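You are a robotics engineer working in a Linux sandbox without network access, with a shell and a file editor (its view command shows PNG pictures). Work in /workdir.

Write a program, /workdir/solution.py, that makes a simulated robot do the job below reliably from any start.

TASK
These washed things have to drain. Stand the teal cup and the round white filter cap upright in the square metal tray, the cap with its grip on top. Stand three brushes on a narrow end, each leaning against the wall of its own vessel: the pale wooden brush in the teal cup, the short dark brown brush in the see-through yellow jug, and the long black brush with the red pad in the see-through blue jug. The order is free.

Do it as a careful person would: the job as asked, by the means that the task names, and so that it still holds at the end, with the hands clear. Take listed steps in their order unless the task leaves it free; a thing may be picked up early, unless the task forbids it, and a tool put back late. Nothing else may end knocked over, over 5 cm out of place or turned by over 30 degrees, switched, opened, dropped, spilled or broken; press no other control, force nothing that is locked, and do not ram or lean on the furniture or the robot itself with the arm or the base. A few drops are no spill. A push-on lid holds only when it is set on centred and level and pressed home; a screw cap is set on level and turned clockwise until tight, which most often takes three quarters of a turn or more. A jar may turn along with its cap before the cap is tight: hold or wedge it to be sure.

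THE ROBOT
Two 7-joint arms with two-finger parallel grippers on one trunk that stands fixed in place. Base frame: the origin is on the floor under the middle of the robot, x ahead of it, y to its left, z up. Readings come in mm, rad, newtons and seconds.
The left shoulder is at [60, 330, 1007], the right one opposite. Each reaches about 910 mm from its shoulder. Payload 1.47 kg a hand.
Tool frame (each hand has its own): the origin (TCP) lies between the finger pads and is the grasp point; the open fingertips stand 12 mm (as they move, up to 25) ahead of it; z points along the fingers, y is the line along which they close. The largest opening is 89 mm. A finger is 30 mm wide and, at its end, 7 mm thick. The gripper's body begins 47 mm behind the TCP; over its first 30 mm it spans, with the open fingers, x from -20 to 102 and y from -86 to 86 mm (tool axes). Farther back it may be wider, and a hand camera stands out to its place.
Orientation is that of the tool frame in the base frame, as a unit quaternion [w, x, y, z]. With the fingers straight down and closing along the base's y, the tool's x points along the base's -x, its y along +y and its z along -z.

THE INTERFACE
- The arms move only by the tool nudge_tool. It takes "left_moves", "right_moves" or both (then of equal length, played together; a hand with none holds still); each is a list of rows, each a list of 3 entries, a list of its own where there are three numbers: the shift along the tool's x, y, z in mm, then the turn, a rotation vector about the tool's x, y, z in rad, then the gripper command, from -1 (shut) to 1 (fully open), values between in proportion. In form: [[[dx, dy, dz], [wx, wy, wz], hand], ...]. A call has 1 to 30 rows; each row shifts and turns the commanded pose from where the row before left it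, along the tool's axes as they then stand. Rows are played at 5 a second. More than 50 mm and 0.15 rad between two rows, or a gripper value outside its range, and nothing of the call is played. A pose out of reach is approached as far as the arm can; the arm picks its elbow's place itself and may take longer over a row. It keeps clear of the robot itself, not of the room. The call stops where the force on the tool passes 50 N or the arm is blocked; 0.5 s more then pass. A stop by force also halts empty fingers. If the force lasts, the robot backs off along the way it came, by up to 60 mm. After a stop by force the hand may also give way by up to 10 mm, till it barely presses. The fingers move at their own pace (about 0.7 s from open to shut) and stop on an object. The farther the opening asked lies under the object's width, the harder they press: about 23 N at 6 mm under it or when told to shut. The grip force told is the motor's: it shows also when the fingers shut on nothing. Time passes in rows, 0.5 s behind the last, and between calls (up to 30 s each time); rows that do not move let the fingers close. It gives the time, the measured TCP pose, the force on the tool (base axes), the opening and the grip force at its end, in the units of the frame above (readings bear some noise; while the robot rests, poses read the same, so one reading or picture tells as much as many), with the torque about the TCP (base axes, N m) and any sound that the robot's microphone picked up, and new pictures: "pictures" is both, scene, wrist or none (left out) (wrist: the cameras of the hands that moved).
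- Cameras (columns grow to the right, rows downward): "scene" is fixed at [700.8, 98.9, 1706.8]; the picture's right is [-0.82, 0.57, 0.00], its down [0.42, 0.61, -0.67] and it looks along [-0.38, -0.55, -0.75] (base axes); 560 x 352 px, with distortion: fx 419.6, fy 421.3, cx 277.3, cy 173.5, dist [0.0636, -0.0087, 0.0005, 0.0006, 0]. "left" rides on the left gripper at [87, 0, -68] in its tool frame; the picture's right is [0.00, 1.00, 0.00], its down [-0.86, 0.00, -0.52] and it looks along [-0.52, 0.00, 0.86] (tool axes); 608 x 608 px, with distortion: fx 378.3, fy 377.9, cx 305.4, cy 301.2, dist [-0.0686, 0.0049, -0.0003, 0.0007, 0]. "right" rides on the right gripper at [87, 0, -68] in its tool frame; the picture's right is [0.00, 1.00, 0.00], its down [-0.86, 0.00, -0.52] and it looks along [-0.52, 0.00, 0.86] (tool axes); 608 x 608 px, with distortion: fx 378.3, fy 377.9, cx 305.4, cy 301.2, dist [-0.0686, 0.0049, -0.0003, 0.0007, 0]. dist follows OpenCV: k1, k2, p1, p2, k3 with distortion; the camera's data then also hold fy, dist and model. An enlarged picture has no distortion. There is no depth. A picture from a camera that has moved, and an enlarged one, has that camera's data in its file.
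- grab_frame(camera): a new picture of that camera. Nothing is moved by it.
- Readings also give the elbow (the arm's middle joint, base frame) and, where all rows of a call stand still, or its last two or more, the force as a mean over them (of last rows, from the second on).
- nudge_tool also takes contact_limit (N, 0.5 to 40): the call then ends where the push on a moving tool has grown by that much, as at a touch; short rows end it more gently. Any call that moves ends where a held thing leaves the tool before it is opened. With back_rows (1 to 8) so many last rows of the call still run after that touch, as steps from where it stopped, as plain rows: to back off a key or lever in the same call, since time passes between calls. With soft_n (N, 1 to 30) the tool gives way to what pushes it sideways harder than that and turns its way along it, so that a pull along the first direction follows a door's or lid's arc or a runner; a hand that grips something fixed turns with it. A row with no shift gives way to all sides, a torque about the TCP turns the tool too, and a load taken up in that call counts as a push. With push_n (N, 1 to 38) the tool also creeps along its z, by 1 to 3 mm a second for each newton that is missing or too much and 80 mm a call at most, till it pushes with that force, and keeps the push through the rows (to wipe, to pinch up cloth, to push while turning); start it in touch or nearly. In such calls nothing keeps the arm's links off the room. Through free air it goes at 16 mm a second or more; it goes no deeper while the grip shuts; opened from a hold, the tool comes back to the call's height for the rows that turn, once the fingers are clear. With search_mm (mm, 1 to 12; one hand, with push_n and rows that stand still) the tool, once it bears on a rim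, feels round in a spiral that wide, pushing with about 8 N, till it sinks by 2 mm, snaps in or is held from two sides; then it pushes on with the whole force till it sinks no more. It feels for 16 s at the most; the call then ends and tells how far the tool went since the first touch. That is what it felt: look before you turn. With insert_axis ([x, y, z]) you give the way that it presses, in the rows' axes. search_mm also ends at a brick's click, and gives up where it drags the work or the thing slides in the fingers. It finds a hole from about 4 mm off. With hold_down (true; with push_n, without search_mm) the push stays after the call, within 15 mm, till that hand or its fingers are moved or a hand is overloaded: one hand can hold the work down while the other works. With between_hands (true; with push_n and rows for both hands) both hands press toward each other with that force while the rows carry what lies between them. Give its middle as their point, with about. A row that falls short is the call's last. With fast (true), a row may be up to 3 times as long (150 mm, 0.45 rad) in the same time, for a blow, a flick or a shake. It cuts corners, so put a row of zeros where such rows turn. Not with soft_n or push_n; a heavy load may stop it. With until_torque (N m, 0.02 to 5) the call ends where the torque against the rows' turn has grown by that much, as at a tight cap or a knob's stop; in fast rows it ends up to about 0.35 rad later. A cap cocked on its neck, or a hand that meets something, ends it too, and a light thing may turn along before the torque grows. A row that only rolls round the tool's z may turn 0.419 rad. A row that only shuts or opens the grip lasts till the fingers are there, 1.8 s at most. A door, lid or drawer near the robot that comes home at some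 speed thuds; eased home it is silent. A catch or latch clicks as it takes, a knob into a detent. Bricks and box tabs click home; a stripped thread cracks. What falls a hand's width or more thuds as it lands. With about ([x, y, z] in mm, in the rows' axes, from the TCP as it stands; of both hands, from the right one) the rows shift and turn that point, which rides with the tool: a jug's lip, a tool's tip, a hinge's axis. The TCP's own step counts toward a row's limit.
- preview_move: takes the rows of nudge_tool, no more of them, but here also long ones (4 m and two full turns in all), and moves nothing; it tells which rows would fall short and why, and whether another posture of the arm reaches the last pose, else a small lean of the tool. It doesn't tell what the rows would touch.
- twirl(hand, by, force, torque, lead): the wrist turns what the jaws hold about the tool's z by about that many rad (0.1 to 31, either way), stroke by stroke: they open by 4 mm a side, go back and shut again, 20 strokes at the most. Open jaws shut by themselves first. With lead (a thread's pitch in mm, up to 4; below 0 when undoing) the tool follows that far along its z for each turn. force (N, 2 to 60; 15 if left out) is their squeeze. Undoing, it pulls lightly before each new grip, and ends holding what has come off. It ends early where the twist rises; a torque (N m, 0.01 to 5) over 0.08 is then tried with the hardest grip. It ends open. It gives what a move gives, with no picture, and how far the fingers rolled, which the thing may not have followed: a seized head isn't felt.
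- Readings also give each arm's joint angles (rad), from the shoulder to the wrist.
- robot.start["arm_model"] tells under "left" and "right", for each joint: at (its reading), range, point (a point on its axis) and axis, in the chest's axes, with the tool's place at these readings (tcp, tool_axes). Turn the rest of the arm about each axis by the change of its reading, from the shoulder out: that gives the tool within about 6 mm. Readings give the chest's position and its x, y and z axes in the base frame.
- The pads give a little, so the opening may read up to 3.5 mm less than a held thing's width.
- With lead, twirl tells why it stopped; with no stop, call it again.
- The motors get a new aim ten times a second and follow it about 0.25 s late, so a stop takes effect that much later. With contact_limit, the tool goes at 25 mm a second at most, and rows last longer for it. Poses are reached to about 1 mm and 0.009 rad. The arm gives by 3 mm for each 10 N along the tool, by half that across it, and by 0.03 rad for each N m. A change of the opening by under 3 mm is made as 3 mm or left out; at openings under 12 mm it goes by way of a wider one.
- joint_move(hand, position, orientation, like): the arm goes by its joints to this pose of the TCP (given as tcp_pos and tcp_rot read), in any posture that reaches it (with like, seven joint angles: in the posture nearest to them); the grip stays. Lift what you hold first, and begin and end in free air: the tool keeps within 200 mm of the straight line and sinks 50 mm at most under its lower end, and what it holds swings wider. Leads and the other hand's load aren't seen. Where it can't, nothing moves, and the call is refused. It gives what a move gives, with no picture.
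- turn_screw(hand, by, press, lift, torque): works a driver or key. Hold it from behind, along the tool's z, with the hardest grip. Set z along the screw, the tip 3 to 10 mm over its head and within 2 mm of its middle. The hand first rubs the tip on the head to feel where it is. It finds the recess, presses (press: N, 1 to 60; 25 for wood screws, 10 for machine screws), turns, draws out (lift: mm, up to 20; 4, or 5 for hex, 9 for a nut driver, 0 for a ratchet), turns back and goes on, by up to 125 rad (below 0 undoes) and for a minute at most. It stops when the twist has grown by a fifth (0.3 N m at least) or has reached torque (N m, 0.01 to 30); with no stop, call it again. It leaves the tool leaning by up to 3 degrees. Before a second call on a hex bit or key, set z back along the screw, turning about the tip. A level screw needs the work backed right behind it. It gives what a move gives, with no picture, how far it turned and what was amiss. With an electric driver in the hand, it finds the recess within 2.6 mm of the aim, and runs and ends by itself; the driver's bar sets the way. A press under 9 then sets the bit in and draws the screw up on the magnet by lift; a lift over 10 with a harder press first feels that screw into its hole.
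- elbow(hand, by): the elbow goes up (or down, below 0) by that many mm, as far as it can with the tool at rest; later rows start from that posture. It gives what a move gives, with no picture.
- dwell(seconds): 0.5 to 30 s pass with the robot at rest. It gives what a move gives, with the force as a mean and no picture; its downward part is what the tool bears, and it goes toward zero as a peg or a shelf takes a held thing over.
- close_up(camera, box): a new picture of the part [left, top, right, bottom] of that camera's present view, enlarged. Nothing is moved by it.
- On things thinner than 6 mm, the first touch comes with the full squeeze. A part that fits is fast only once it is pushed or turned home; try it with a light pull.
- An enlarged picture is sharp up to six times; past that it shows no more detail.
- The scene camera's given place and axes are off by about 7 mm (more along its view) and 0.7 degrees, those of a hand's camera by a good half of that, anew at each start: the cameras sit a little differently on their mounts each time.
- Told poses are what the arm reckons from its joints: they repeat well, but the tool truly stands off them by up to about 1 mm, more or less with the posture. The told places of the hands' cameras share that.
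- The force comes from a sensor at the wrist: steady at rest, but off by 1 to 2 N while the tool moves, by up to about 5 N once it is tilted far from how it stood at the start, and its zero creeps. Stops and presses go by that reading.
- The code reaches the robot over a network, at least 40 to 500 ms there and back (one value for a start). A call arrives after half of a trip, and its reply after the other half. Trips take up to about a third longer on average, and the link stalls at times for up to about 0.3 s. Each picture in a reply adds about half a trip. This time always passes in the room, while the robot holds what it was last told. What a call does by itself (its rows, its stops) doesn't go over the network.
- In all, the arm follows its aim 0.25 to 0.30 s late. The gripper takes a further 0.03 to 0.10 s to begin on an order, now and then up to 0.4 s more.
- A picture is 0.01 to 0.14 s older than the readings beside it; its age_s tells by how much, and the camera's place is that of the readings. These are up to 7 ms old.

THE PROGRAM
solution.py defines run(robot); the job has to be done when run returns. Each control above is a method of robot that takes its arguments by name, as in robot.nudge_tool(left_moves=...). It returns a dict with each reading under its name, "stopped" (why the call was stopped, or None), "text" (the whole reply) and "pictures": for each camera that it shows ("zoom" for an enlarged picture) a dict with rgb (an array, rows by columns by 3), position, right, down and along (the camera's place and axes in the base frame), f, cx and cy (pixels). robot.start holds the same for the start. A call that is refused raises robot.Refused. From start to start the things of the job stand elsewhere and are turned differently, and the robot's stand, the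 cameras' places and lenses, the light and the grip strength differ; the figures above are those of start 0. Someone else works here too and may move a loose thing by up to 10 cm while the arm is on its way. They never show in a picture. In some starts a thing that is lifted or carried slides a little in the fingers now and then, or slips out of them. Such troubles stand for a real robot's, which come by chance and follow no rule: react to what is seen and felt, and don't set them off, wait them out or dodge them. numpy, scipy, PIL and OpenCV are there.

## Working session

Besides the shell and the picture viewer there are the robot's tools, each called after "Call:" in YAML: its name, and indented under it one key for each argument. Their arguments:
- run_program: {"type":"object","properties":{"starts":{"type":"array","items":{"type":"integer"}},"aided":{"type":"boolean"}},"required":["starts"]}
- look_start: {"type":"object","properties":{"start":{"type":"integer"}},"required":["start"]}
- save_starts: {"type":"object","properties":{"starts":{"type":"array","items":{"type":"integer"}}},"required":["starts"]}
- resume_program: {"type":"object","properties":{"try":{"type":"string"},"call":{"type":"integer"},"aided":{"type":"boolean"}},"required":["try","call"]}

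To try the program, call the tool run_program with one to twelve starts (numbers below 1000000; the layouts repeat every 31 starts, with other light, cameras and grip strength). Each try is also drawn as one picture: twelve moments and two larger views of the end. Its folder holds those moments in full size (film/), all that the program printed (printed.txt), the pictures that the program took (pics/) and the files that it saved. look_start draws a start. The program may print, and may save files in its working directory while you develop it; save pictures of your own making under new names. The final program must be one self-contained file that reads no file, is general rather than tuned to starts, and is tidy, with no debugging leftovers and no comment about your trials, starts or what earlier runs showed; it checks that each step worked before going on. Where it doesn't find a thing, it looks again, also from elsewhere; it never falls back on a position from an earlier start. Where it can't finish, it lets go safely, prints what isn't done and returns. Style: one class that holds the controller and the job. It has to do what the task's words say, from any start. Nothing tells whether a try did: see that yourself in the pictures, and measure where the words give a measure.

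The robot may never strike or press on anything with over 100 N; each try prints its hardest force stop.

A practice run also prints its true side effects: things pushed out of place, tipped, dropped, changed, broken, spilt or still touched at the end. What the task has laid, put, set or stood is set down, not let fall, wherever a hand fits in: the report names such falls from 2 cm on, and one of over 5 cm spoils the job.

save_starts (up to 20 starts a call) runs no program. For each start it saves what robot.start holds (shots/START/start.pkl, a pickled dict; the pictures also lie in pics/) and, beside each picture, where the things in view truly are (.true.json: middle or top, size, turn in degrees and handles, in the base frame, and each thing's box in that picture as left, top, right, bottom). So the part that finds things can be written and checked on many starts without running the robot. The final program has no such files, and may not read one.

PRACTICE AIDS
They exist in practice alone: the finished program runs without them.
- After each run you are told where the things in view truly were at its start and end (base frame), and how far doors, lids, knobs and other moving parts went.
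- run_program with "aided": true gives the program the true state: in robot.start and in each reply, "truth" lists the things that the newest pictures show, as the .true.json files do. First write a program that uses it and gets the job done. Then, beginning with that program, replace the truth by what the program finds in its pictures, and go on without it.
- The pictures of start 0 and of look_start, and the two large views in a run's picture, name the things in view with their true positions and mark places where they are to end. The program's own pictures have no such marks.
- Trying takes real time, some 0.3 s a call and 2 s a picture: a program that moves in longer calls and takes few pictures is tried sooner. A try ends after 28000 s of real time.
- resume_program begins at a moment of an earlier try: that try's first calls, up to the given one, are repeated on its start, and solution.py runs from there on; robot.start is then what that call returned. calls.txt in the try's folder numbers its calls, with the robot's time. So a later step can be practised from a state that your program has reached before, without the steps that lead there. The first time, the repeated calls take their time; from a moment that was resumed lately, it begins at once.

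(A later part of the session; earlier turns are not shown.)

```bash
cd /workdir; cp dev/core.py solution.py; cp dev/core.py dev/final_v7.py; sed -n 420,860p dev/core.py
```

```text
    """For outline points, the offset in pixels to the likeliest edge within reach mm, and its likeness."""
    scale = view.f / points[:, 2].mean()
    span = int(max(3, reach * scale))
    offsets = np.arange(-span - 1, span + 2)
    pixels = project(view, points)[:, None] + offsets[:, None] * normals[:, None]
    likeness, strength = np.zeros((2, len(points), len(offsets)))
    for index in np.unique(parts):
        own = parts == index
        likeness[own], strength[own] = evidence(view, thing.parts[index].colour, pixels[own], normals[own, None], scale)
    before, at, after = strength[:, :-2], strength[:, 1:-1], strength[:, 2:]
    likeness = likeness[:, 1:-1] * (at >= before) * (at >= after)
    best = np.arange(len(points)), (likeness * at ** 0.25 * np.exp(-0.5 * (offsets[1:-1] / span) ** 2)).argmax(1)
    finer = 0.5 * (after - before)[best] / np.maximum((2 * at - before - after)[best], 1e-6)
    return offsets[1:-1][best[1]] + np.clip(finer, -1, 1), likeness[best], scale


def vote(view, thing, poses, shifts, slack):
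    """For every pose and shift in a camera's frame: the support that its outline has, and the share in view."""
    support, shown = np.zeros((2, len(poses), len(shifts)))
    middles = carry(poses, thing.middle[None]) + shifts
    sizes = view.f * (thing.radius + slack) / np.maximum(middles[..., 2:], 40)
    size = np.array(view.free.shape[::-1])
    low, high = project(view, middles) - 1.5 * sizes, project(view, middles) + 1.5 * sizes
    inside = ((low < size) & (high > 0)).all(2) & (middles[..., 2] > 0)
    if not inside.any():
        return support, shown
    scale = view.f / max(np.median(middles[inside][:, 2]), 80)
    stride = 2 if scale < 2 else 3
    low, high = np.maximum(low[inside].min(0), 0).astype(int), np.minimum(high[inside].max(0), size).astype(int) + 1
    grid = np.dstack(np.meshgrid(*(np.arange(a, b, stride, dtype="f4") for a, b in zip(low, high))))
    free, kernel = sample(view.free, grid), np.ones([2 * int(slack * scale / stride) + 1] * 2, "u1")
    colours, maps = sorted({piece.colour for piece in thing.parts} - {None}), []
    for colour in colours:
        layers = np.array([cv2.dilate(evidence(view, colour, grid, normal, scale)[0], kernel)
                           for normal in np.exp(1j * np.pi / 8 * np.arange(16)).view(float).reshape(16, 2)])
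        maps.extend((layers - 0.6 * layers.mean(0)) * free)
    maps = np.array(maps)
    first = np.array([16 * colours.index(piece.colour) if piece.colour else 0 for piece in thing.parts])
    for k in np.flatnonzero(inside.any(1)):
        points, normals, parts = outline(thing, poses[k], 1.2 * slack + 2)
        pixels = (project(view, points + shifts[inside[k], None]) - low) / stride + 0.5
        u, v = (np.clip(pixels[..., n].astype(int), 0, free.shape[1 - n] - 1) for n in (0, 1))
        facing = np.round(np.arctan2(normals[:, 1], normals[:, 0]) * 8 / np.pi).astype(int) % 16
        support[k, inside[k]] = maps[first[parts] + facing, v, u].sum(1) / max(len(points), 1)
        shown[k, inside[k]] = free[v, u].sum(1) / max(len(points), 1)
    return support, shown


# --------------------------------------------------------------------- job

class Drainer:
    """Looks, plans and moves till the five things stand where they can drain."""

    def __init__(self, robot):
        self.robot = robot
        self.state = robot.start
        self.arms = {hand: self.read_arm(hand) for hand in HANDS}
        self.grip = {hand: OPEN for hand in HANDS}  # the opening asked of each hand
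        self.mounts = {camera: np.zeros(6) for camera in ("scene", *HANDS)}  # the cameras' errors
        self.table = 900.0  # the counter's height, till it is measured
        self.at = {}        # the pose of each thing that has been found
        self.load = None    # the thing in a hand: name, hand, width, pose in the tool frame, and riders in it
        self.tries = []     # the grasps tried so far: the thing's name and pose, and the tool's pose
        self.casts = {camera: colour_cast(self.state["pictures"][camera]) for camera in self.mounts}
        self.scene = self.view(self.state["pictures"]["scene"], "scene")

    # ---------------------------------------------------------- kinematics

    def read_arm(self, hand):
        told = self.state["arm_model"][hand]
        chest = pose(np.array(self.state["chest axes"]).T, self.state["chest position"])
        axes = unit(np.array(told["axis"]) @ chest[:3, :3].T)
        points = carry(chest, np.array(told["point"]))
        tool = Rotation.from_matrix(np.array(told["tool_axes"]).T).as_matrix()
        low, high = np.array(told["range"]).T
        eye = inverse(self.tool(hand)) @ camera_pose(self.state["pictures"][hand])
        return Record(zero=np.array(told["at"]), low=low, high=high, axes=axes, points=points, eye=eye,
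                      cross=np.array([np.cross(np.eye(3), a) for a in axes]),
                      tool=chest @ pose(tool, told["tcp"]), shoulder=points[0])

    def tool(self, hand):
        w, x, y, z = self.state[hand + "_tcp_rot"]
        return pose(Rotation.from_quat([x, y, z, w]).as_matrix(), self.state[hand + "_tcp_pos"])

    def joints(self, hand):
        return np.array(self.state[hand + "_joint angles"])

    def width(self, hand):
        return self.state[hand + "_gripper_width"]

    def forward(self, hand, q):
        """Tool poses, joint points and joint axes for rows of joint angles."""
        arm, q = self.arms[hand], np.atleast_2d(q)
        T, points, axes = np.tile(np.eye(4), (len(q), 1, 1)), [], []
        for j in range(7):
            points.append(T[:, :3, :3] @ arm.points[j] + T[:, :3, 3])
            axes.append(T[:, :3, :3] @ arm.axes[j])
            angle, K = (q[:, j] - arm.zero[j])[:, None, None], arm.cross[j]
            T[:, :3, :3] = T[:, :3, :3] @ (np.eye(3) + np.sin(angle) * K + (1 - np.cos(angle)) * (K @ K))
            T[:, :3, 3] = points[-1] - T[:, :3, :3] @ arm.points[j]
        return T @ arm.tool, np.stack(points, 1), np.stack(axes, 1)

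    def solve(self, hand, goals, q, steps=14, tidy=False):
        """Joint angles near q for the goals, and whether they reach; tidy keeps the elbow up."""
        arm = self.arms[hand]
        q = np.broadcast_to(q, (len(goals), 7)).copy()
        low, high = arm.low + 0.12, arm.high - 0.12
        low[3], high[3], low[5] = 0.62, 2.8, -1.35
        for k in range(steps + 1):
            T, points, axes = self.forward(hand, q)
            spin = Rotation.from_matrix(goals[:, :3, :3] @ T[:, :3, :3].transpose(0, 2, 1)).as_rotvec()
            error = np.hstack([(goals[:, :3, 3] - T[:, :3, 3]) / 300, spin])
            if k == steps:
                return q, np.linalg.norm(error, axis=1) < 0.004
            J = np.concatenate([np.cross(axes, T[:, None, :3, 3] - points) / 300, axes], axis=2)
            wish = np.zeros_like(q)
            if k < steps - 4:
                wish = 0.5 * (np.clip(q, low + 0.25, high - 0.25) - q)
                wish[:, 2] -= 0.3 * tidy * q[:, 2]
            rest = error - np.einsum("nj,njk->nk", wish, J)
            gram = J.transpose(0, 2, 1) @ J + 0.001 * np.eye(6)
            step = wish + (J @ np.linalg.solve(gram, rest[..., None]))[..., 0]
            q += step * np.minimum(1, 0.5 / (abs(step).max(1, keepdims=True) + 1e-9))
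            if tidy and k < steps // 2:
                q[:, 6] = (q[:, 6] + np.pi) % (2 * np.pi) - np.pi
                q[:, :6] = np.clip(q[:, :6], low[:6], high[:6])
            else:
                q = np.clip(q, low, high)

    def postures(self, hand, goals):
        """The easiest posture for each goal, and whether there is one."""
        arm = self.arms[hand]
        way = goals[:, :3, 3] - 200 * goals[:, :3, 2] - arm.shoulder
        wrists = np.array([[0, 1.2], [0, -0.3], [1.2, 0.9], [-1.2, 0.9]])
        q = np.zeros((len(goals), len(wrists), 7))
        q[..., 0] = arm.axes[0, 2] * np.arctan2(way[:, 1], way[:, 0])[:, None]
        q[..., 1], q[..., 3], q[..., 4:6] = 0.2, 1.4, wrists
        q, goals = q.reshape(-1, 7), np.repeat(goals, len(wrists), axis=0)
        T, _, axes = self.forward(hand, q)
        roll = np.einsum("nij,nik->njk", T[:, :3, :3], goals[:, :3, :3])
        q[:, 6] = (np.arctan2(roll[:, 1, 0] - roll[:, 0, 1], roll[:, 0, 0] + roll[:, 1, 1])
                   * np.sign((axes[:, 6] * T[:, :3, 2]).sum(1)))
        q, ok = self.solve(hand, goals, q, steps=22, tidy=True)
        best = (self.strain(q) + 99 * ~ok).reshape(-1, len(wrists)).argmin(1)
        best += np.arange(len(best)) * len(wrists)
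        return q[best], ok[best]

    @staticmethod
    def strain(q):
        """How awkward a posture is: stretched, folded, twisted or near a joint's end."""
        def over(value, limit):
            return np.maximum(value - limit, 0)
        return (4 * over(1.0, q[..., 3]) + 2 * over(q[..., 3], 2.4) + 0.3 * abs(q[..., 2])
                + 1.5 * over(abs(q[..., 2]), 1.0) + 0.1 * abs(q[..., 4]) + over(abs(q[..., 4]), 1.9)
                + 2 * over(-q[..., 5], 1.0) + 0.05 * abs(q[..., 6]) + 2 * over(abs(q[..., 6]), 2.5))

    def reach_left(self, hand, goals):
        """A quick upper bound on how much farther the arm could stretch at the goals."""
        way = goals[..., :3, 3] - 247 * goals[..., :3, 2] - self.arms[hand].shoulder
        along = (way * goals[..., :3, 2]).sum(-1)
        across = np.sqrt(np.maximum((way ** 2).sum(-1) - along ** 2, 0))
        return 649 - np.hypot(along, across - 76)

    # ----------------------------------------------------------- clearance

    def carried(self):
        return [self.load.name, *self.load.riders] if self.load else []

    def obstacles(self, hand, without=(), sway=False):
        """Points on what a hand has to keep clear of: the things that it doesn't hold, and the other arm."""
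        without = [*without, *self.carried()]
        points = [carry(T, MODELS[name].points) for name, T in self.at.items() if name not in without]
        if sway and BLUE in self.at and LONG not in without and (LONG not in self.at or self.is_in(LONG)):
            points.append(carry(self.at[BLUE], SWAY))
        if hand:
            centres, radii = self.body(HANDS[1 - HANDS.index(hand)])
            sphere = unit(skin(box([-1] * 3, [1] * 3), 0.45))
            points.append(thin(np.vstack(centres[:, None] + (radii[:, None, None] + 20) * sphere), 15))
        return cKDTree(np.vstack(points), balanced_tree=False, compact_nodes=False)

    def gaps(self, tree, centres, radii):
        """Free room round each ball, up to about 30 mm."""
        radii = np.broadcast_to(radii, centres.shape[:-1])
        distance = centres[..., 2] - self.table
        for group, bound in ((radii < 15, 45), (radii >= 15, 115)):
            near = tree.query(centres[group], distance_upper_bound=bound)[0]
            distance[group] = np.minimum(distance[group], np.minimum(near, bound))
        if ROOM in self.at:
            depth, _, height = np.moveaxis(carry(inverse(self.at[ROOM]), centres), -1, 0)
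            cupboard = np.maximum(CUPBOARD_FRONT - depth, CUPBOARD_BOTTOM - height)
            distance = np.minimum(distance, np.minimum(BACK_WALL - depth, cupboard))
        return distance - radii

    def hand_room(self, tree, tools, opening):
        """For each tool pose, the gripper's least clearance as a share of what is wanted."""
        balls = hand_balls(opening)
        return (self.gaps(tree, carry(tools, balls[:, :3]), balls[:, 3]) / balls[:, 4]).min(-1)

    def arm_balls(self, hand, q):
        _, points, axes = self.forward(hand, q)
        wrist, elbow = points[:, 5], points[:, 3]
        back = axes[:, 4] * np.sign(((elbow - wrist) * axes[:, 4]).sum(1, keepdims=True))
        centres = [wrist, wrist + 48 * axes[:, 5], wrist - 48 * axes[:, 5], elbow]
        centres += [wrist + back * d for d in (70, 140, 210, 280)]
        return np.stack(centres, 1), np.array([48, 44, 44, 65, 62, 55, 55, 60])

    def body(self, hand):
        """The centres and radii of balls that fill an arm and its hand as they stand."""
        balls, (centres, radii) = hand_balls(self.width(hand)), self.arm_balls(hand, self.joints(hand))
        return np.vstack([carry(self.tool(hand), balls[:, :3]), centres[0]]), np.r_[balls[:, 3], radii]

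    def arm_room(self, tree, hand, q):
        return self.gaps(tree, *self.arm_balls(hand, q)).min(-1) / 15

    def load_room(self, tree, name, poses):
        return self.gaps(tree, carry(poses, MODELS[name].coarse), 2).min(-1) / 6

    # -------------------------------------------------------------- moving

    def play(self, hand, poses, still=1, **options):
        """Lead the tool through the poses. Returns None, or why it stopped on the way."""
        command = 2 * self.grip[hand] / OPEN - 1
        poses = list(poses)
        poses += (poses[-1:] or [self.tool(hand)]) * still
        while poses:
            rows, last = [], self.tool(hand)
            while poses and len(rows) < 30:
                way = between(last, poses[0], 48, 0.145)
                if len(way) == 1:
                    poses.pop(0)
                step, last = inverse(last) @ way[0], way[0]
                rows.append([step[:3, 3].tolist(), Rotation.from_matrix(step[:3, :3]).as_rotvec().tolist(), command])
            self.state = self.robot.nudge_tool(**{hand + "_moves": rows}, **options)
            if self.load:
                T = self.at[self.load.name] = self.tool(self.load.hand) @ self.load.pose
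                self.at.update({name: T @ within for name, within in self.load.riders.items()})
            if self.state["stopped"]:
                return self.state["stopped"]
        return None

    def line(self, hand, *goals, step=25, **options):
        poses = [self.tool(hand)]
        for goal in goals:
            poses += between(poses[-1], goal, step, step / 200)
        return self.play(hand, poses[1:], **options)

    def set_grip(self, hand, opening):
        self.grip[hand] = opening
        self.play(hand, [], still=2)

    def route(self, hand, goal):
        """A way from here to the posture goal: its tool poses, and how far it is from being clear."""
        tree, start = self.obstacles(hand, sway=True), self.joints(hand)
        ends = self.forward(hand, [start, goal])[0]
        inward = unit((self.arms[hand].shoulder - ends[:, :3, 3]) * [1, 1, 0])
        options = list(product((0, 50, 100, 160, 230), (0, 70, 160, 280)))
        vias = []
        for q, T, back in zip((start, goal), ends, inward):
            raised = np.array([shift(up * Z + far * back) @ T for up, far in options])
            reached, ok = self.solve(hand, raised, q, steps=20)
            vias.append([(up + far, via) for (up, far), via, good in zip(options, reached, ok) if good] or [(0, q)])
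        load = self.load if self.load and self.load.hand == hand else None
        opening = self.width(hand) if load else max(self.width(hand), self.grip[hand])

        def room(q):
            tools = self.forward(hand, q)[0]
            least = np.minimum(self.hand_room(tree, tools, opening), self.arm_room(tree, hand, q))
            return np.minimum(least, self.load_room(tree, load.name, tools @ load.pose)) if load else least

        def leg(a, b):
            n = int(abs(b - a) @ [45, 45, 25, 35, 18, 20, 12]) + 2
            return np.linspace(a, b, min(n, 60))

        def shortfall(q, ease_from=()):
            """Missing clearance along q; near the route's own ends less is asked."""
            places, wanted = self.forward(hand, q)[0][:, :3, 3], np.full(len(q), 3.0)
            for k in ease_from:
                away = np.linalg.norm(places - ends[k, :3, 3], axis=1)
                wanted = np.minimum(wanted, at_ends[k] - 0.3 + away / 45)
            return np.maximum(wanted - room(q), 0).max()

        if room(np.array([start, goal])).min() < 1:  # an end may lie within the long brush's sway
            tree = self.obstacles(hand)
        at_ends = room(np.array([start, goal]))
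        outs = [(shortfall(leg(start, via), (0, 1)), far, via) for far, via in vias[0]]
        ins = [(shortfall(leg(via, goal), (0, 1)), far, via) for far, via in vias[1]]
        pairs = sorted(product(outs, ins), key=lambda p: 600 * max(p[0][0], p[1][0]) + p[0][1] + p[1][1])
        best = (np.inf,)
        for (bad_out, _, a), (bad_in, _, b) in pairs[:90]:
            if max(bad_out, bad_in) < best[0]:
                bad = max(bad_out, bad_in, shortfall(leg(a, b), (0, 1)))
                if bad < best[0]:
                    best = (bad, a, b)
            if best[0] < 0.05:
                break
        bad, a, b = best
        return self.forward(hand, np.vstack([leg(start, a), leg(a, b), leg(b, goal)]))[0], bad

    def travel(self, hand, goal, posture):
        """Go round the obstacles to the tool pose goal. Returns None, or why it didn't get there."""
        tools, bad = self.route(hand, posture)
        if bad > 2.2:
            return "no clear way"
        poses, step = [self.tool(hand)], 45 if self.load is None else 36
        for T, after in zip(tools, [*tools[1:], goal]):
            distance, angle = apart(poses[-1], after)
            if distance > step or angle > 0.14:
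                poses.append(T)
        stop = self.play(hand, poses[1:] + [goal], still=2)
        distance, angle = apart(self.tool(hand), goal)
        if stop is None and (distance > 8 or angle > 0.05):
            return "the arm fell short"
        return stop

    def park(self, hand):
        """Take the empty hand to its rest in front of its shoulder, clear of the work, and untwist the arm."""
        goal = frame(-Y, -Z, self.arms[hand].shoulder * [1, 1, 0] + [270, 0, self.table + 330])
        posture = self.postures(hand, goal[None])[0][0]
        distance, angle = apart(self.tool(hand), goal)
        if (distance > 20 or angle > 0.1) and self.travel(hand, goal, posture):
            rise = np.clip(goal[2, 3] - self.tool(hand)[2, 3], 0, 120)
            self.line(hand, shift(rise * Z) @ self.tool(hand), contact_limit=8)
            self.travel(hand, goal, posture)
        if abs(self.joints(hand) - posture).max() > 0.25 and apart(self.tool(hand), goal)[0] < 120:
            x, y, z, w = Rotation.from_matrix(goal[:3, :3]).as_quat().tolist()
            with suppress(self.robot.Refused):
                self.state = self.robot.joint_move(hand=hand, position=goal[:3, 3].tolist(),
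                                                   orientation=[w, x, y, z], like=posture.tolist())

    # ------------------------------------------------------------- looking

    def view(self, picture, camera):
        """A picture made ready for matching, with the robot's arms masked out."""
        view = make_view(picture, camera, self.casts[camera])
        for centres, radii in map(self.body, HANDS):
            for centre, radius in zip(carry(inverse(self.eye(view)), centres), radii + 2):
                if centre[2] > max(1.2 * radius, 0.55 * np.linalg.norm(centre)):
                    size = view.f * radius * np.linalg.norm(centre) / centre[2] ** 2
                    cv2.circle(view.free, project(view, centre).round().astype(int), int(size) + 2, 0, -1)
        return view

    def eye(self, view):
        return view.told @ twist(self.mounts[view.camera])

    def snap(self, camera):
        return self.view(self.robot.grab_frame(camera=camera)["pictures"][camera], camera)

    def zoom(self, target, radius):
        """The scene camera's enlarged views (one or none) of a ball round target."""
        scene = self.scene
        middle = carry(inverse(self.eye(scene)), target)
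        size, half = np.array(scene.free.shape[::-1]), scene.f * radius / middle[2] * np.array([1.6, 1])
        low, high = (np.clip(project(scene, middle) + side * half, 0, size).astype(int) for side in (-1, 1))
        if min(high - low) < 30:
            return []
        reply = self.robot.close_up(camera="scene", box=[*low.tolist(), *high.tolist()])
        return [self.view(reply["pictures"]["zoom"], "scene")]

    def viewpoints(self, hand, target, distance, swing=0, dip=65):
        """Tool poses and postures from which a hand's camera sees target, the best first."""
        way = target - self.arms[hand].shoulder
        options = np.array(list(product(range(-75, 76, 25), (45, 55, 65, 75, 85), (1, 1.2))))
        tools = []
        for turned, dipped, farther in options:
            heading = turn(Z, np.arctan2(way[1], way[0]) + turned * DEG) @ turn(Y, dipped * DEG)
            camera = frame(-heading[:3, 2], heading[:3, 0], target - farther * distance * heading[:3, 0])
            tools.append(camera @ inverse(self.arms[hand].eye))
        tools, tree = np.array(tools), self.obstacles(hand, sway=True)
        q, ok = self.postures(hand, tools)
        room = np.minimum(self.hand_room(tree, tools, OPEN), self.arm_room(tree, hand, q))
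        cost = 1.5 * self.strain(q) + abs(options - [swing, dip, 1]) @ [0.02, 0.04, 2]
        ok &= (room > 2.5) & (self.strain(q) < 2.5)
        return [(tools[k], q[k]) for k in np.argsort(cost) if ok[k]]

    # ------------------------------------------------------------ matching

    @staticmethod
    def visible(view, eye, name, poses):
        """The outline of a thing, less what the robot and the things at these poses hide."""
        back = inverse(eye)
        points, normals, parts = outline(MODELS[name], back @ poses[name], 6 if name == ROOM else 3)
        keep = in_sight(view, back, points, poses)
        return points[keep], normals[keep], parts[keep]

    def clashes(self, name, T):
        """Whether a thing at T would take up the room of another one or of a pump bottle."""
        points = carry(T, MODELS[name].coarse[::3])
        within = [beyond(piece.planes, carry(inverse(there), points)).max(1) < -3
                  for other, there in self.at.items() if other != name
                  for piece in MODELS[other].parts if piece.kind == "solid" and (piece.colour or other != ROOM)]
        return bool(within) and np.any(within, axis=0).mean() > 0.12

    def match(self, views, name, T):
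        """How well a thing at T fits the views, from 0 to 1; little seen counts as a poor fit."""
        total, count = 0, 25
        for view in views:
            seen = self.visible(view, self.eye(view), name, {**self.at, name: T})
            if len(seen[0]) > 5:
                offsets, likeness, scale = edge_offsets(view, MODELS[name], *seen, 3)
                total += (likeness * np.exp(-0.5 * (offsets / (1 + scale)) ** 2)).sum()
                count += len(offsets)
        return total / count

    def in_view(self, views, name, T):
        """Whether the views show so much of a thing's outline at T that a chance fit is unlikely."""
        return sum(len(self.visible(view, self.eye(view), name, {**self.at, name: T})[0]) for view in views) > 130

    @staticmethod
    def differ(name, A, B):
        """How far the farthest point of a thing moves between two poses, its symmetry aside."""
        thing = MODELS[name]
        turned = np.array([B @ turn(Z, 2 * np.pi * k / thing.symmetry) for k in range(thing.symmetry)])
        return np.linalg.norm(carry(turned, thing.corners) - carry(A, thing.corners), axis=2).max(1).min()

    def fit(self, views, guesses, reaches, calibrate=False):
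        """Poses that fit the views best. A guess is a pose, a pivot pose, and how far it may be off about that."""
        cameras, names = list(self.mounts), list(guesses)
        mounts = np.array([self.mounts[camera] for camera in cameras])
        spread = np.concatenate([*(MOUNT_ERROR[c] * (1 if calibrate else 0.1) for c in cameras),
                                 [10 if calibrate else 0.01], *(guesses[name][2] for name in names)])
        expected, x = np.zeros((2, len(spread)))
        if calibrate:
            expected[:18] = -mounts.ravel()

        def posed():
            return {name: shift(x[18] * Z) @ pivot @ twist(step) @ inverse(pivot) @ T
                    for (name, (T, pivot, _)), step in zip(guesses.items(), x[19:].reshape(-1, 6))}

        for reach in reaches:
            poses, rows = {**self.at, **posed()}, []
            for view, (n, name) in product(views, enumerate(names)):
                c, pivot = cameras.index(view.camera), guesses[name][1]
                eye = view.told @ twist(mounts[c] + x[6 * c:6 * c + 6])
                points, normals, parts = self.visible(view, eye, name, poses)
                if len(points) < 6:
                    continue
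                offsets, likeness, scale = edge_offsets(view, MODELS[name], points, normals, parts, reach)
                pull = view.f / points[:, 2:] * np.c_[normals, -(normals * points[:, :2]).sum(1) / points[:, 2]]
                to_pivot, own = inverse(pivot) @ eye, slice(19 + 6 * n, 25 + 6 * n)
                turned = pull @ to_pivot[:3, :3].T
                J = np.zeros((len(points), len(x)))
```

```bash
cd /workdir; sed -n 860,1270p dev/core.py
```

```text
                J = np.zeros((len(points), len(x)))
                J[:, 6 * c:6 * c + 6] = np.c_[-pull, np.cross(pull, points)]
                J[:, 18] = pull @ eye[2, :3]
                J[:, own] = np.c_[turned, np.cross(carry(to_pivot, points) - x[own][:3], turned)]
                noise = (0.6 + 0.35 * scale) * (3 if name == ROOM else 1)
                rows.append(np.c_[J / noise, offsets / noise, likeness, np.full(len(J), max(reach * scale / noise, 3))])
            if not rows:
                break
            rows, step = np.vstack(rows), np.zeros(len(x))
            J, (offsets, likeness, width) = rows[:, :-3], rows[:, -3:].T
            for share in (1, 0.6, 0.4):
                weights = TRUST * likeness / (1 + ((offsets - J @ step) / (share * width)) ** 2) ** 2
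                step = np.linalg.solve(J.T @ (J * weights[:, None]) + np.diag(spread ** -2.0),
                                       J.T @ (weights * offsets) + (expected - x) / spread ** 2)
            x += step
        if calibrate:
            self.mounts = dict(zip(cameras, mounts + x[:18].reshape(3, 6)))
            self.table += x[18]
        return posed()

    def laid(self, name, T, place):
        """The pose of a thing that is turned like T and rests at place, on the counter or in the tray."""
        ground = self.table
        if name in VESSEL and TRAY in self.at and abs(carry(inverse(self.at[TRAY]), place)[:2]).max() < 90:
            ground += MODELS[TRAY].floor
        way = place - carry(T, MODELS[name].middle)
        return shift([way[0], way[1], ground - carry(T, MODELS[name].corners)[:, 2].min()]) @ T

    def standing(self, name, T):
        """The guess for a thing that can only slide and turn on the counter or in the tray."""
        T = self.laid(name, T, carry(T, MODELS[name].middle))
        return T, shift(carry(T, MODELS[name].middle)), np.array([15, 15, 0.01, 1e-4, 1e-4, 0.25])

    @staticmethod
    def loose(name, T):
        """The guess for a thing that may also have tilted."""
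        return T, shift(carry(T, MODELS[name].middle)), np.array([10, 10, 3, 0.15, 0.15, 0.2])

    def resting(self, name, T):
        """The guess for a thing that lies on one of its faces if T is near that, else for a loose one."""
        for face, spin in product((0 * X, *FACES.get(name, ())), (0, np.pi)):
            up = T[:3, :3] @ (turn(face, DEG) @ turn(Z, spin))[2, :3]
            if up[2] > LEVEL:
                return self.standing(name, self.laid(name, turn(np.cross(up, Z), 1) @ T, carry(T, MODELS[name].middle)))
        return self.loose(name, T)

    def right_way(self, views, name, T):
        """A short brush's block looks alike from both sides: T, or T turned over if the bristles show there."""
        tufts = skin(MODELS[name].parts[1].corners, 5)

        def bristly(there):
            shades = [0]
            for view in views:
                back = inverse(self.eye(view))
                points = carry(back @ there, tufts)
                shade = sample(colour_map(view, "tan"), project(view, points)[None])[0]
                shades.extend(shade[in_sight(view, back, points, {**self.at, name: there})])
            return np.mean(shades)

        return max(T, T @ shift(60 * Z) @ turn(X, np.pi), key=bristly)

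    def search(self, views, name, poses, shifts, slack, guess, count=4):
        """The match and pose of the best fit that starts from one of the poses moved by one of the shifts."""
        backs = [inverse(self.eye(view)) for view in views]
        support, shown = np.sum([vote(view, MODELS[name], back @ poses, shifts @ back[:3, :3].T, slack)
                                 for view, back in zip(views, backs)], axis=0)
        starts = []
        for k, s in zip(*np.unravel_index(np.argsort(-support / (shown + 0.6), axis=None)[:300], shown.shape)):
            T = shift(shifts[s]) @ poses[k]
            if len(starts) < count and all(self.differ(name, T, other) > 2.5 * slack for other in starts):
                starts.append(T)
        fits = [self.fit(views, {name: guess(name, T)}, (1.5 * slack, slack, 0.6 * slack, 2.5))[name] for T in starts]
        if name in (PALE, BROWN):
            fits = [self.right_way(views, name, T) if abs(T[2, 2]) < 0.6 else T for T in fits]
        return max(((0 if self.clashes(name, T) else self.match(views, name, T), T) for T in fits), key=itemgetter(0))

    def sweep(self, views, name, T, area, extent, slack, swing=np.pi, **options):
        """Search a patch of the counter (its pose and half sides) for a thing posed like T, turned by up to swing."""
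        thing = MODELS[name]
        tiles = np.ceil(np.array(extent) / (6 * slack + 50))
        half = extent / tiles
        centres = [[(2 * i + 1) * half[0] - extent[0], (2 * j + 1) * half[1] - extent[1], 0]
                   for i, j in np.ndindex(*tiles.astype(int))]
        swing = min(swing, np.pi / (thing.symmetry if abs(T[2, 2]) > 0.99 else 1))
        n = int(swing * min(thing.radius, 150) / (2 * slack)) + 1
        headings = np.arange(-n, n + 1) * swing / (n + 0.5)
        T = shift(-carry(T, thing.middle) * [1, 1, 0]) @ T
        poses = np.array([shift(place * [1, 1, 0]) @ turn(Z, heading) @ T
                          for place in carry(area, np.array(centres)) for heading in headings])
        shifts = np.array(list(product(*(np.arange(0.75 * slack - h, h, 1.5 * slack) for h in half), [0])))
        return self.search(views, name, poses, shifts @ area[:3, :3].T, slack, self.resting, **options)

    # ------------------------------------------------------------ planning

    @staticmethod
    def grasps(name):
        """Ways to hold a thing: the tool's pose in the thing's frame, the width held and its slack, and a cost."""
        found = []

        def add(place, closing, down, tilts, width, reach, cost=0.0):
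            """The fingertips' middle passes place by reach; tilts turn about the closing line."""
            for tilt, side, k in product(tilts, (1, -1), range(MODELS[name].symmetry)):
                z = carry(turn(closing, tilt * DEG), down)
                past = reach(abs(tilt) * DEG) if callable(reach) else reach
                tool = frame(side * closing, z, place + z * (past - fingertip(width)))
                found.append(Record(tool=turn(Z, k * np.pi) @ tool, width=width, slack=min(0.65 * width, 7),
                                    cost=cost + abs(tilt) / 200))

        if name == CUP:
            for normal, half, tilts, cost in ((Y, 39.5, range(-45, 46, 15), 0), (X, 64, range(-45, 46, 15), 0.8)):
                closing = unit(normal - 0.07 * Z)
                add(half * normal + 54 * Z, closing, -unit(Z + 0.07 * normal), tilts, 3.5, 15, cost)
        elif name == CAP:
            for tilts, cost in ((range(-40, 41, 10), 0), ((-70, -55, 55, 70), 3)):
                add(27 * Z, Y, -Z, tilts, 10, lambda t: (10.5 - 16 * np.sin(t)) / np.cos(t), cost)
            add(30 * Z - 26 * X, Y, X, [0], 10, 20, 3)  # this and the next two are for a cap that has tipped over
            add(6.5 * Z, X, Y, range(-60, 61, 15), 58, 7, 3)
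            add(6.5 * Z - 29 * Y, Z, Y, (-20, 0, 20), 13, 18, 3)
        elif name == LONG:
            for (x, cost), down in product(((55, 0), (80, 0.3), (105, 1), (-40, 3), (-90, 3)), (-Z, Z)):
                add(np.array([x, 0, 8.5]) - 5 * down, Y, down, range(-45, 46, 15), min(61.5 - 0.3 * x, 59),
                    lambda t: (10 - 16 * np.sin(t)) / np.cos(t), cost)
            for (x, cost), down in product(((55, 1), (80, 1.3), (105, 2), (-70, 4)), (-Y, Y)):  # a brush on its edge
                add(np.array([x, 0, 9]), Z, down, range(-45, 46, 15), 18, 10, cost)
        else:
            half = MODELS[name].points[:, 0].max()
            for closing, down, width, axis, extra in ((Y, -Z, 36, 31 * Z, 0), (Y, Z, 36, 18 * Z, 1),
                                                      (Z, Y, 42, 21 * Z - 6 * Y, 1), (Z, -Y, 42, 21 * Z + 6 * Y, 1)):
                inward = -np.cross(closing, down)[0] * np.arange(25, 66, 10)
                for inset, cost in ((4, 1.0), (10, 0.4), (15, 0), (22, 0)):
                    add(axis + (half - inset) * X, closing, down, inward, width, 13, cost + extra)
                for x in (0, 22):
                    add(axis + x * X, closing, down, (-15, 0, 15), width, 14, 3 + extra)
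        return found

    def skewed_grasps(self, name):
        """Grasps that lean sideways over one fingertip. They get a thing out of a tight spot, but it may roll."""
        found = []
        for grasp, side, lean in product(self.grasps(name), (1, -1), (12, 20, 28)):
            if grasp.width * np.sin(lean * DEG) < (21 if name in (PALE, BROWN) else 8):  # the other tip still bears
                tip = shift([0, side * grasp.width / 2, fingertip(grasp.width)])
                found.append(Record(tool=grasp.tool @ tip @ turn(X, side * lean * DEG) @ inverse(tip),
                                    width=grasp.width, slack=0.5 * grasp.width, cost=grasp.cost + 4 + lean / 6))
        return found

    @staticmethod
    def play_in(name, T, direction):
        """How far a thing, posed by T in its vessel's frame, can shift back and forth in it."""
        vessel = MODELS[VESSEL[name]]
        points = carry(T, MODELS[name].points)
        points = points[points[:, 2] < vessel.rim]
        spare = -beyond(vessel.walls, points).max(0)
        rate = vessel.walls[:, :3] @ direction
        return (spare[rate < -0.3] / rate[rate < -0.3]).max(), (spare[rate > 0.3] / rate[rate > 0.3]).min()

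    def seats(self, name):
        """Ways to put a thing in its vessel: its poses above, inside and at rest, and a cost."""
        return self.leaning_seats(name) if name in LEANS else self.tray_seats(name)

    def leaning_seats(self, name):
        """The brush goes in clear of the walls and then up to one; the cup's it nudges, to be sure of touching."""
        vessel, thing, found = MODELS[VESSEL[name]], MODELS[name], []
        tree, height = self.obstacles(None, [name, VESSEL[name]]), vessel.rim - vessel.floor
        step, nudge = (180, 2.5) if VESSEL[name] == CUP else (15, -2)
        for toward, side, lean, cost in LEANS[name]:
            on_end = frame(toward, Z, 0) @ frame(side, X, 0).T @ shift(-thing.middle)
            rest = turn(np.cross(Z, toward), lean * DEG) @ on_end
            rest = shift((vessel.floor - carry(rest, thing.points)[:, 2].min()) * Z) @ rest
            back, forth = self.play_in(name, rest, toward)
            if forth - back < 4:
                continue
            inside = shift(max((back + forth) / 2, forth - 6) * toward + HOVER * Z) @ rest
            above = shift((height + 10) * Z + 0.4 * height * np.tan(lean * DEG) * toward) @ inside
            way = np.array([above, inside, shift((forth + nudge) * toward) @ rest])
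            top = carry(way[2], thing.points[thing.points[:, 0].argmax()]) + 25 * toward
            for spin, k in product(range(0, 360, step), range(thing.symmetry)):
                place = self.at[VESSEL[name]] @ turn(Z, spin * DEG)
                crowding = max(60 - tree.query(carry(place, top))[0], 0) / 15
                found.append(Record(way=place @ way @ turn(Z, k * np.pi), cost=cost + crowding))
        return found

    def from_shoulder(self, place):
        """The level way from the nearer shoulder to place."""
        return min(((place - arm.shoulder)[:2] for arm in self.arms.values()), key=np.linalg.norm)

    def tray_seats(self, name):
        """Places that leave the other thing room within reach. The cup is best with a long side toward the arm."""
        tray, other, found = MODELS[TRAY], CAP if name == CUP else CUP, []
        taken = inverse(self.at[TRAY]) @ self.at[other] if self.is_in(other) else None
        caps = np.array(list(product((-56, 56), (-56, 56), [0]))) if taken is None else taken[None, :3, 3]
        stretch = np.array([np.linalg.norm(self.from_shoulder(place)) for place in carry(self.at[TRAY], caps)])

        def gaps(cup, places):
            """The gaps between the cup and a cap at each of these places."""
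            offsets = abs(carry(inverse(cup), places))[:, :2] - [47, 22]
            return np.linalg.norm(np.maximum(offsets, 0), axis=1) - 20 - 29

        for x, y, spin in product(range(-56, 57, 14), range(-56, 57, 14), range(0, 360, 30 if name == CAP else 15)):
            T = shift([x, y, tray.floor]) @ turn(Z, spin * DEG)
            spare = -beyond(tray.walls, carry(T, MODELS[name].parts[0].corners)).max()
            if name == CUP:
                clear = gaps(T, caps) > (17 if taken is None else 7)
            else:
                clear = max(abs(x), abs(y)) > 41 if taken is None else gaps(taken, T[None, :3, 3]) > 7
            if spare < 7 or not np.any(clear):
                continue
            rest, cost = self.at[TRAY] @ T, max(14 - spare, 0) / 10
            if name == CUP:
                way = self.from_shoulder(rest[:3, 3])
                cost += np.linalg.norm(way) / 120 + 1.5 * (unit(way) @ rest[:2, 0]) ** 2
                cost += max(stretch[clear].min() - 770, 0) / 25
            found.append(Record(way=np.array([shift(up * Z) @ rest for up in (tray.rim + 26, HOVER, 0)]), cost=cost))
        return found

    def is_in(self, name, vessel=None):
        """Whether a thing reaches down to the floor of a vessel, by default its own."""
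        vessel = vessel or VESSEL.get(name)
        if name not in self.at or vessel not in self.at:
            return False
        points = carry(inverse(self.at[vessel]) @ self.at[name], MODELS[name].coarse)
        low = points[points[:, 2] < MODELS[vessel].floor + 12]
        return len(low) > 0 and beyond(MODELS[vessel].walls, low).max() < 8

    def judge(self, hand, tools, room):
        """Postures along each row of tool poses and the row's cost, given the gripper's room on it."""
        tree = self.obstacles(hand)
        q, ok = self.postures(hand, tools[:, 0])
        chain = [q]
        for k in range(1, tools.shape[1]):
            q, reached = self.solve(hand, tools[:, k], q)
            ok &= reached
            chain.append(q)
        chain = np.stack(chain, 1)
        room = np.minimum(room, self.arm_room(tree, hand, chain.reshape(-1, 7)).reshape(len(q), -1).min(1))
        cost = self.strain(chain).max(1) + 0.3 * abs(np.diff(chain, axis=1)).max(2).sum(1)
        cost += 2.5 * np.maximum(1 - room, 0) + 0.5 * np.maximum(3 - room, 0)
        return chain, np.where(ok & (room > 0.15), cost, np.inf)

    def misses(self, name):
        """The earlier tries after which a thing still lies as it did."""
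        return [t for t in self.tries if t.name == name and self.differ(name, t.pose, self.at[name]) < 7]

    def lifted(self, name, tool, width, tree):
        """The tool's pose with a thing lifted clear. From near the counter's edge it goes inward, if there is room."""
        if self.is_in(name):
            return shift((MODELS[VESSEL[name]].rim + 15) * Z) @ tool
        inset = carry(inverse(self.at[ROOM]), self.middle(name))[0] - COUNTER_EDGE
        inward = np.clip(100 - inset, 0, 60) * self.at[ROOM][:3, 0]
        for share in (1, 0.5):
            way = np.array([shift(k * (45 * Z + share * inward)) for k in (0.4, 0.7, 1)])
            if min(*self.hand_room(tree, way @ tool, width), *self.load_room(tree, name, way @ self.at[name])) > 1.5:
                return way[-1] @ tool
        return shift(45 * Z) @ tool

    def takings(self, name, hand, grasps):
        """Those grasps by which a hand can take a thing as it lies, each with its way in and up."""
        everything, others, found = self.obstacles(hand), self.obstacles(hand, [name]), []
        for grasp in grasps:
            tool = self.at[name] @ grasp.tool
            if tool[2, 2] > -0.2 or self.reach_left(hand, tool) < 5:
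                continue
            options = []
            for spare, rise in product((26, 16, 9), (0, 1)):
                back = unit(rise * Z - tool[:3, 2])
                tools = np.array([shift(back * d) @ tool for d in (75, 55, 40, 28, 18, 9, 0)])
                opening = grasp.width + spare
                room = self.hand_room(everything, tools, opening).min()
                options.append((min(room, 3) + spare / 15 - 0.1 * rise, room, opening, tools[0]))
            _, room, opening, before = max(options, key=itemgetter(0))
            if room > 0.15 and self.hand_room(others, tool, grasp.width) > 0.15:
                found.append(Record(**vars(grasp), hand=hand, opening=opening, room=room,
                                    tools=np.array([before, tool, self.lifted(name, tool, grasp.width, others)])))
        if found:
            chains, costs = self.judge(hand, np.array([t.tools for t in found]), np.array([t.room for t in found]))
            for taking, chain, cost in zip(found, chains, costs):
                offsets = [apart(taking.tools[1], miss.tool) for miss in self.misses(name)]
                cost += 1.5 * sum(distance < 12 and angle < 0.15 for distance, angle in offsets)
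                taking.postures, taking.cost = chain, taking.cost + cost
        return [taking for taking in found if np.isfinite(taking.cost)]

    def placing(self, name, holds, seats, vessel):
        """The best pair of one hand's hold and a seat, with the tool's way in and out, or None."""
        if not holds or not seats:
            return None
        hand, ways = holds[0].hand, np.array([seat.way for seat in seats])
        tree, others = self.obstacles(hand, [name]), self.obstacles(hand, [name, vessel])
        sweep = np.array([[way[0], shift((way[0] - way[1])[:3, 3] / 2) @ way[1], way[1], way[2]] for way in ways])
        free = np.minimum(self.load_room(others, name, shift(30 * Z) @ sweep[:, 2:]).min(1),
                          self.load_room(others, name, sweep[:, :2]).min(1))
        seat_cost = [seat.cost for seat in seats] + np.where(free > 0.6, 0.5 * np.maximum(3 - free, 0), np.inf)
        tools = sweep[None] @ np.array([hold.tool for hold in holds])[:, None, None]
        reach = self.reach_left(hand, tools).min(2)
        base = np.array([hold.cost for hold in holds])[:, None] + seat_cost
        lowest = self.at[vessel][2, 3] + MODELS[vessel].rim - 25 if vessel else self.table
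        hopeless = (reach < 4) | (tools[:, :, 3, 2, 3] < lowest) | (tools[:, :, 3, 2, 2] > 0.3)
        for h, hold in enumerate(holds):
            balls = hand_balls(hold.width)
            hopeless[h] |= (carry(tools[h, :, 3], balls[:, :3])[..., 2] - balls[:, 3]).min(1) < self.table
        guess = np.where(hopeless, np.inf, base + np.maximum(45 - reach, 0) / 20)
        order = np.argsort(guess, axis=None)[:min(np.isfinite(guess).sum(), 1500)]
        best, retreat = None, (0, 10, 22, 36, 60) + (85, 110) * (name == LONG)
        for first in range(0, len(order), 150):
            pairs = np.transpose(np.unravel_index(order[first:first + 150], guess.shape))
            if best and best.cost < guess[tuple(pairs[0])] + 1:
                break
            rows, rooms, kept = [], [], []
            for h, s in pairs:
                hold, way = holds[h], tools[h, s]
                arriving = np.array([shift(50 * Z) @ way[0], shift(25 * Z) @ way[0], *way])
                room = self.hand_room(tree, arriving, hold.width).min()
                if room < 0.15:
                    continue
                backs = [unit(rise * Z - way[3, :3, 2]) for rise in (0, 1)]
                leaving = np.array([[shift(back * d) @ way[3] for d in retreat] for back in backs])
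                away = self.hand_room(tree, leaving, hold.width + 9).min(1)
                rooms.append(min(room, away.max() + 0.3))
                rows.append([way[0], way[2], way[3], leaving[away.argmax(), -1]])
                kept.append((h, s))
            if not kept:
                continue
            chains, costs = self.judge(hand, np.array(rows), np.array(rooms))
            for (h, s), row, chain, cost in zip(kept, rows, chains, costs):
                cost += base[h, s] + 0.08 * abs(chain[0] - holds[h].postures[-1]).sum()
                if np.isfinite(cost) and (best is None or cost < best.cost):
                    best = Record(hold=holds[h], seat=seats[s], vessel=vessel, tools=np.array(row),
                                  postures=chain, cost=cost)
        return best

    @staticmethod
    def cheapest(plans):
        return min(filter(None, plans), key=lambda plan: plan.cost, default=None)

    def plan(self, name):
        """The best way to take a thing such that it can then be put in its vessel, or None."""
        seats, takings = self.seats(name), [self.takings(name, hand, self.grasps(name)) for hand in HANDS]
        return self.cheapest(self.placing(name, holds, seats, VESSEL[name]) for holds in takings)

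    def counter_seats(self, name):
        """Free places on the counter; those cost least where a thing lies handy to be taken again."""
        thing, tree, found = MODELS[name], self.obstacles(None, [name]), []
        here = carry(self.at[name], thing.middle)
        for x, y in product(np.arange(COUNTER_EDGE + thing.radius + 15, -150, 30), range(-250, 451, 30)):
            place = carry(self.at[ROOM], np.array([x, y, 0]))
            room = tree.query(place + 20 * Z)[0] - thing.radius
            way = self.from_shoulder(place)
            cost = max(60 - room, 0) / 25 + abs(np.linalg.norm(way) - 540) / 120 + np.linalg.norm(place - here) / 300
            if room < 5:
                continue
            for spin, (roll, tilt) in product(range(0, 360, 30), LAYINGS[name]):
                settled = self.laid(name, turn(Z, np.arctan2(way[1], way[0]) + spin * DEG) @ turn(X, roll * DEG), place)
                rest = self.laid(name, settled @ turn(tilt, DEG), place)
                found.append(Record(way=np.array([shift(up * Z) @ rest for up in (50, HOVER, 0)]),
                                    cost=cost + 1.5 * abs(np.sin(spin * DEG)) + 0.5 * (roll != 0) + 2 * tilt.any(),
                                    settled=settled))
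        return found

    def detour(self, name):
        """A way to lay a thing down elsewhere on the counter such that a plan exists from there, or None."""
        takings = [self.takings(name, hand, self.grasps(name) + self.skewed_grasps(name)) for hand in HANDS]
        seats, here = self.counter_seats(name), self.at[name]
        for _ in range(10):
            move = self.cheapest(self.placing(name, holds, seats, None) for holds in takings)
            if move is None:
                break
            self.at[name] = move.seat.settled
            onward, self.at[name] = self.plan(name), here
            if onward:
                return move
            offsets = [apart(seat.way[2], move.seat.way[2]) for seat in seats]
            seats = [seat for seat, (distance, angle) in zip(seats, offsets) if distance > 70 or 0.3 < angle < 2.8]
        return None

    # ------------------------------------------------------------- finding

    def middle(self, name):
        return carry(self.at[name], MODELS[name].middle)

    def contents(self, vessel):
        """The things that stand in a vessel, and those that stand in them."""
        inside = [name for name in VESSEL if VESSEL[name] == vessel and name not in self.carried() and self.is_in(name)]
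        return inside + [inner for name in inside for inner in self.contents(name)]

    def spots(self):
        return carry(self.at[ROOM], WORK_MIDDLE + np.array([[-40, y, 30] for y in (-250, 0, 250)]))

    def overview(self):
        return [view for spot in self.spots() for view in self.zoom(spot, 190)]

    def hands_near(self, target):
        """The nearer hand, and the other one too if it isn't far."""
        far = {hand: np.linalg.norm((target - arm.shoulder)[:2]) for hand, arm in self.arms.items()}
        return [hand for hand in sorted(far, key=far.get) if far[hand] <= max(850, min(far.values()))]

    def look_from(self, hand, target, distance, swing, dip):
        """Take a hand's camera to where it sees target. Returns its views, one or none."""
        self.grip[hand] = OPEN
        for tool, posture in self.viewpoints(hand, target, distance, swing, dip)[:3]:
            if self.travel(hand, tool, posture) is None:
                return [self.snap(hand)]
        return []

    def look_at(self, target, *standpoints):
        """Views of target by the scene camera, and by the nearer hand at each distance, swing and dip."""
        self.park_both()
        hand, views = self.hands_near(target)[0], self.zoom(target, 190)
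        for standpoint in standpoints:
            views += self.look_from(hand, target, *standpoint)
        self.park(hand)
        return views

    def look_around(self, angles):
```

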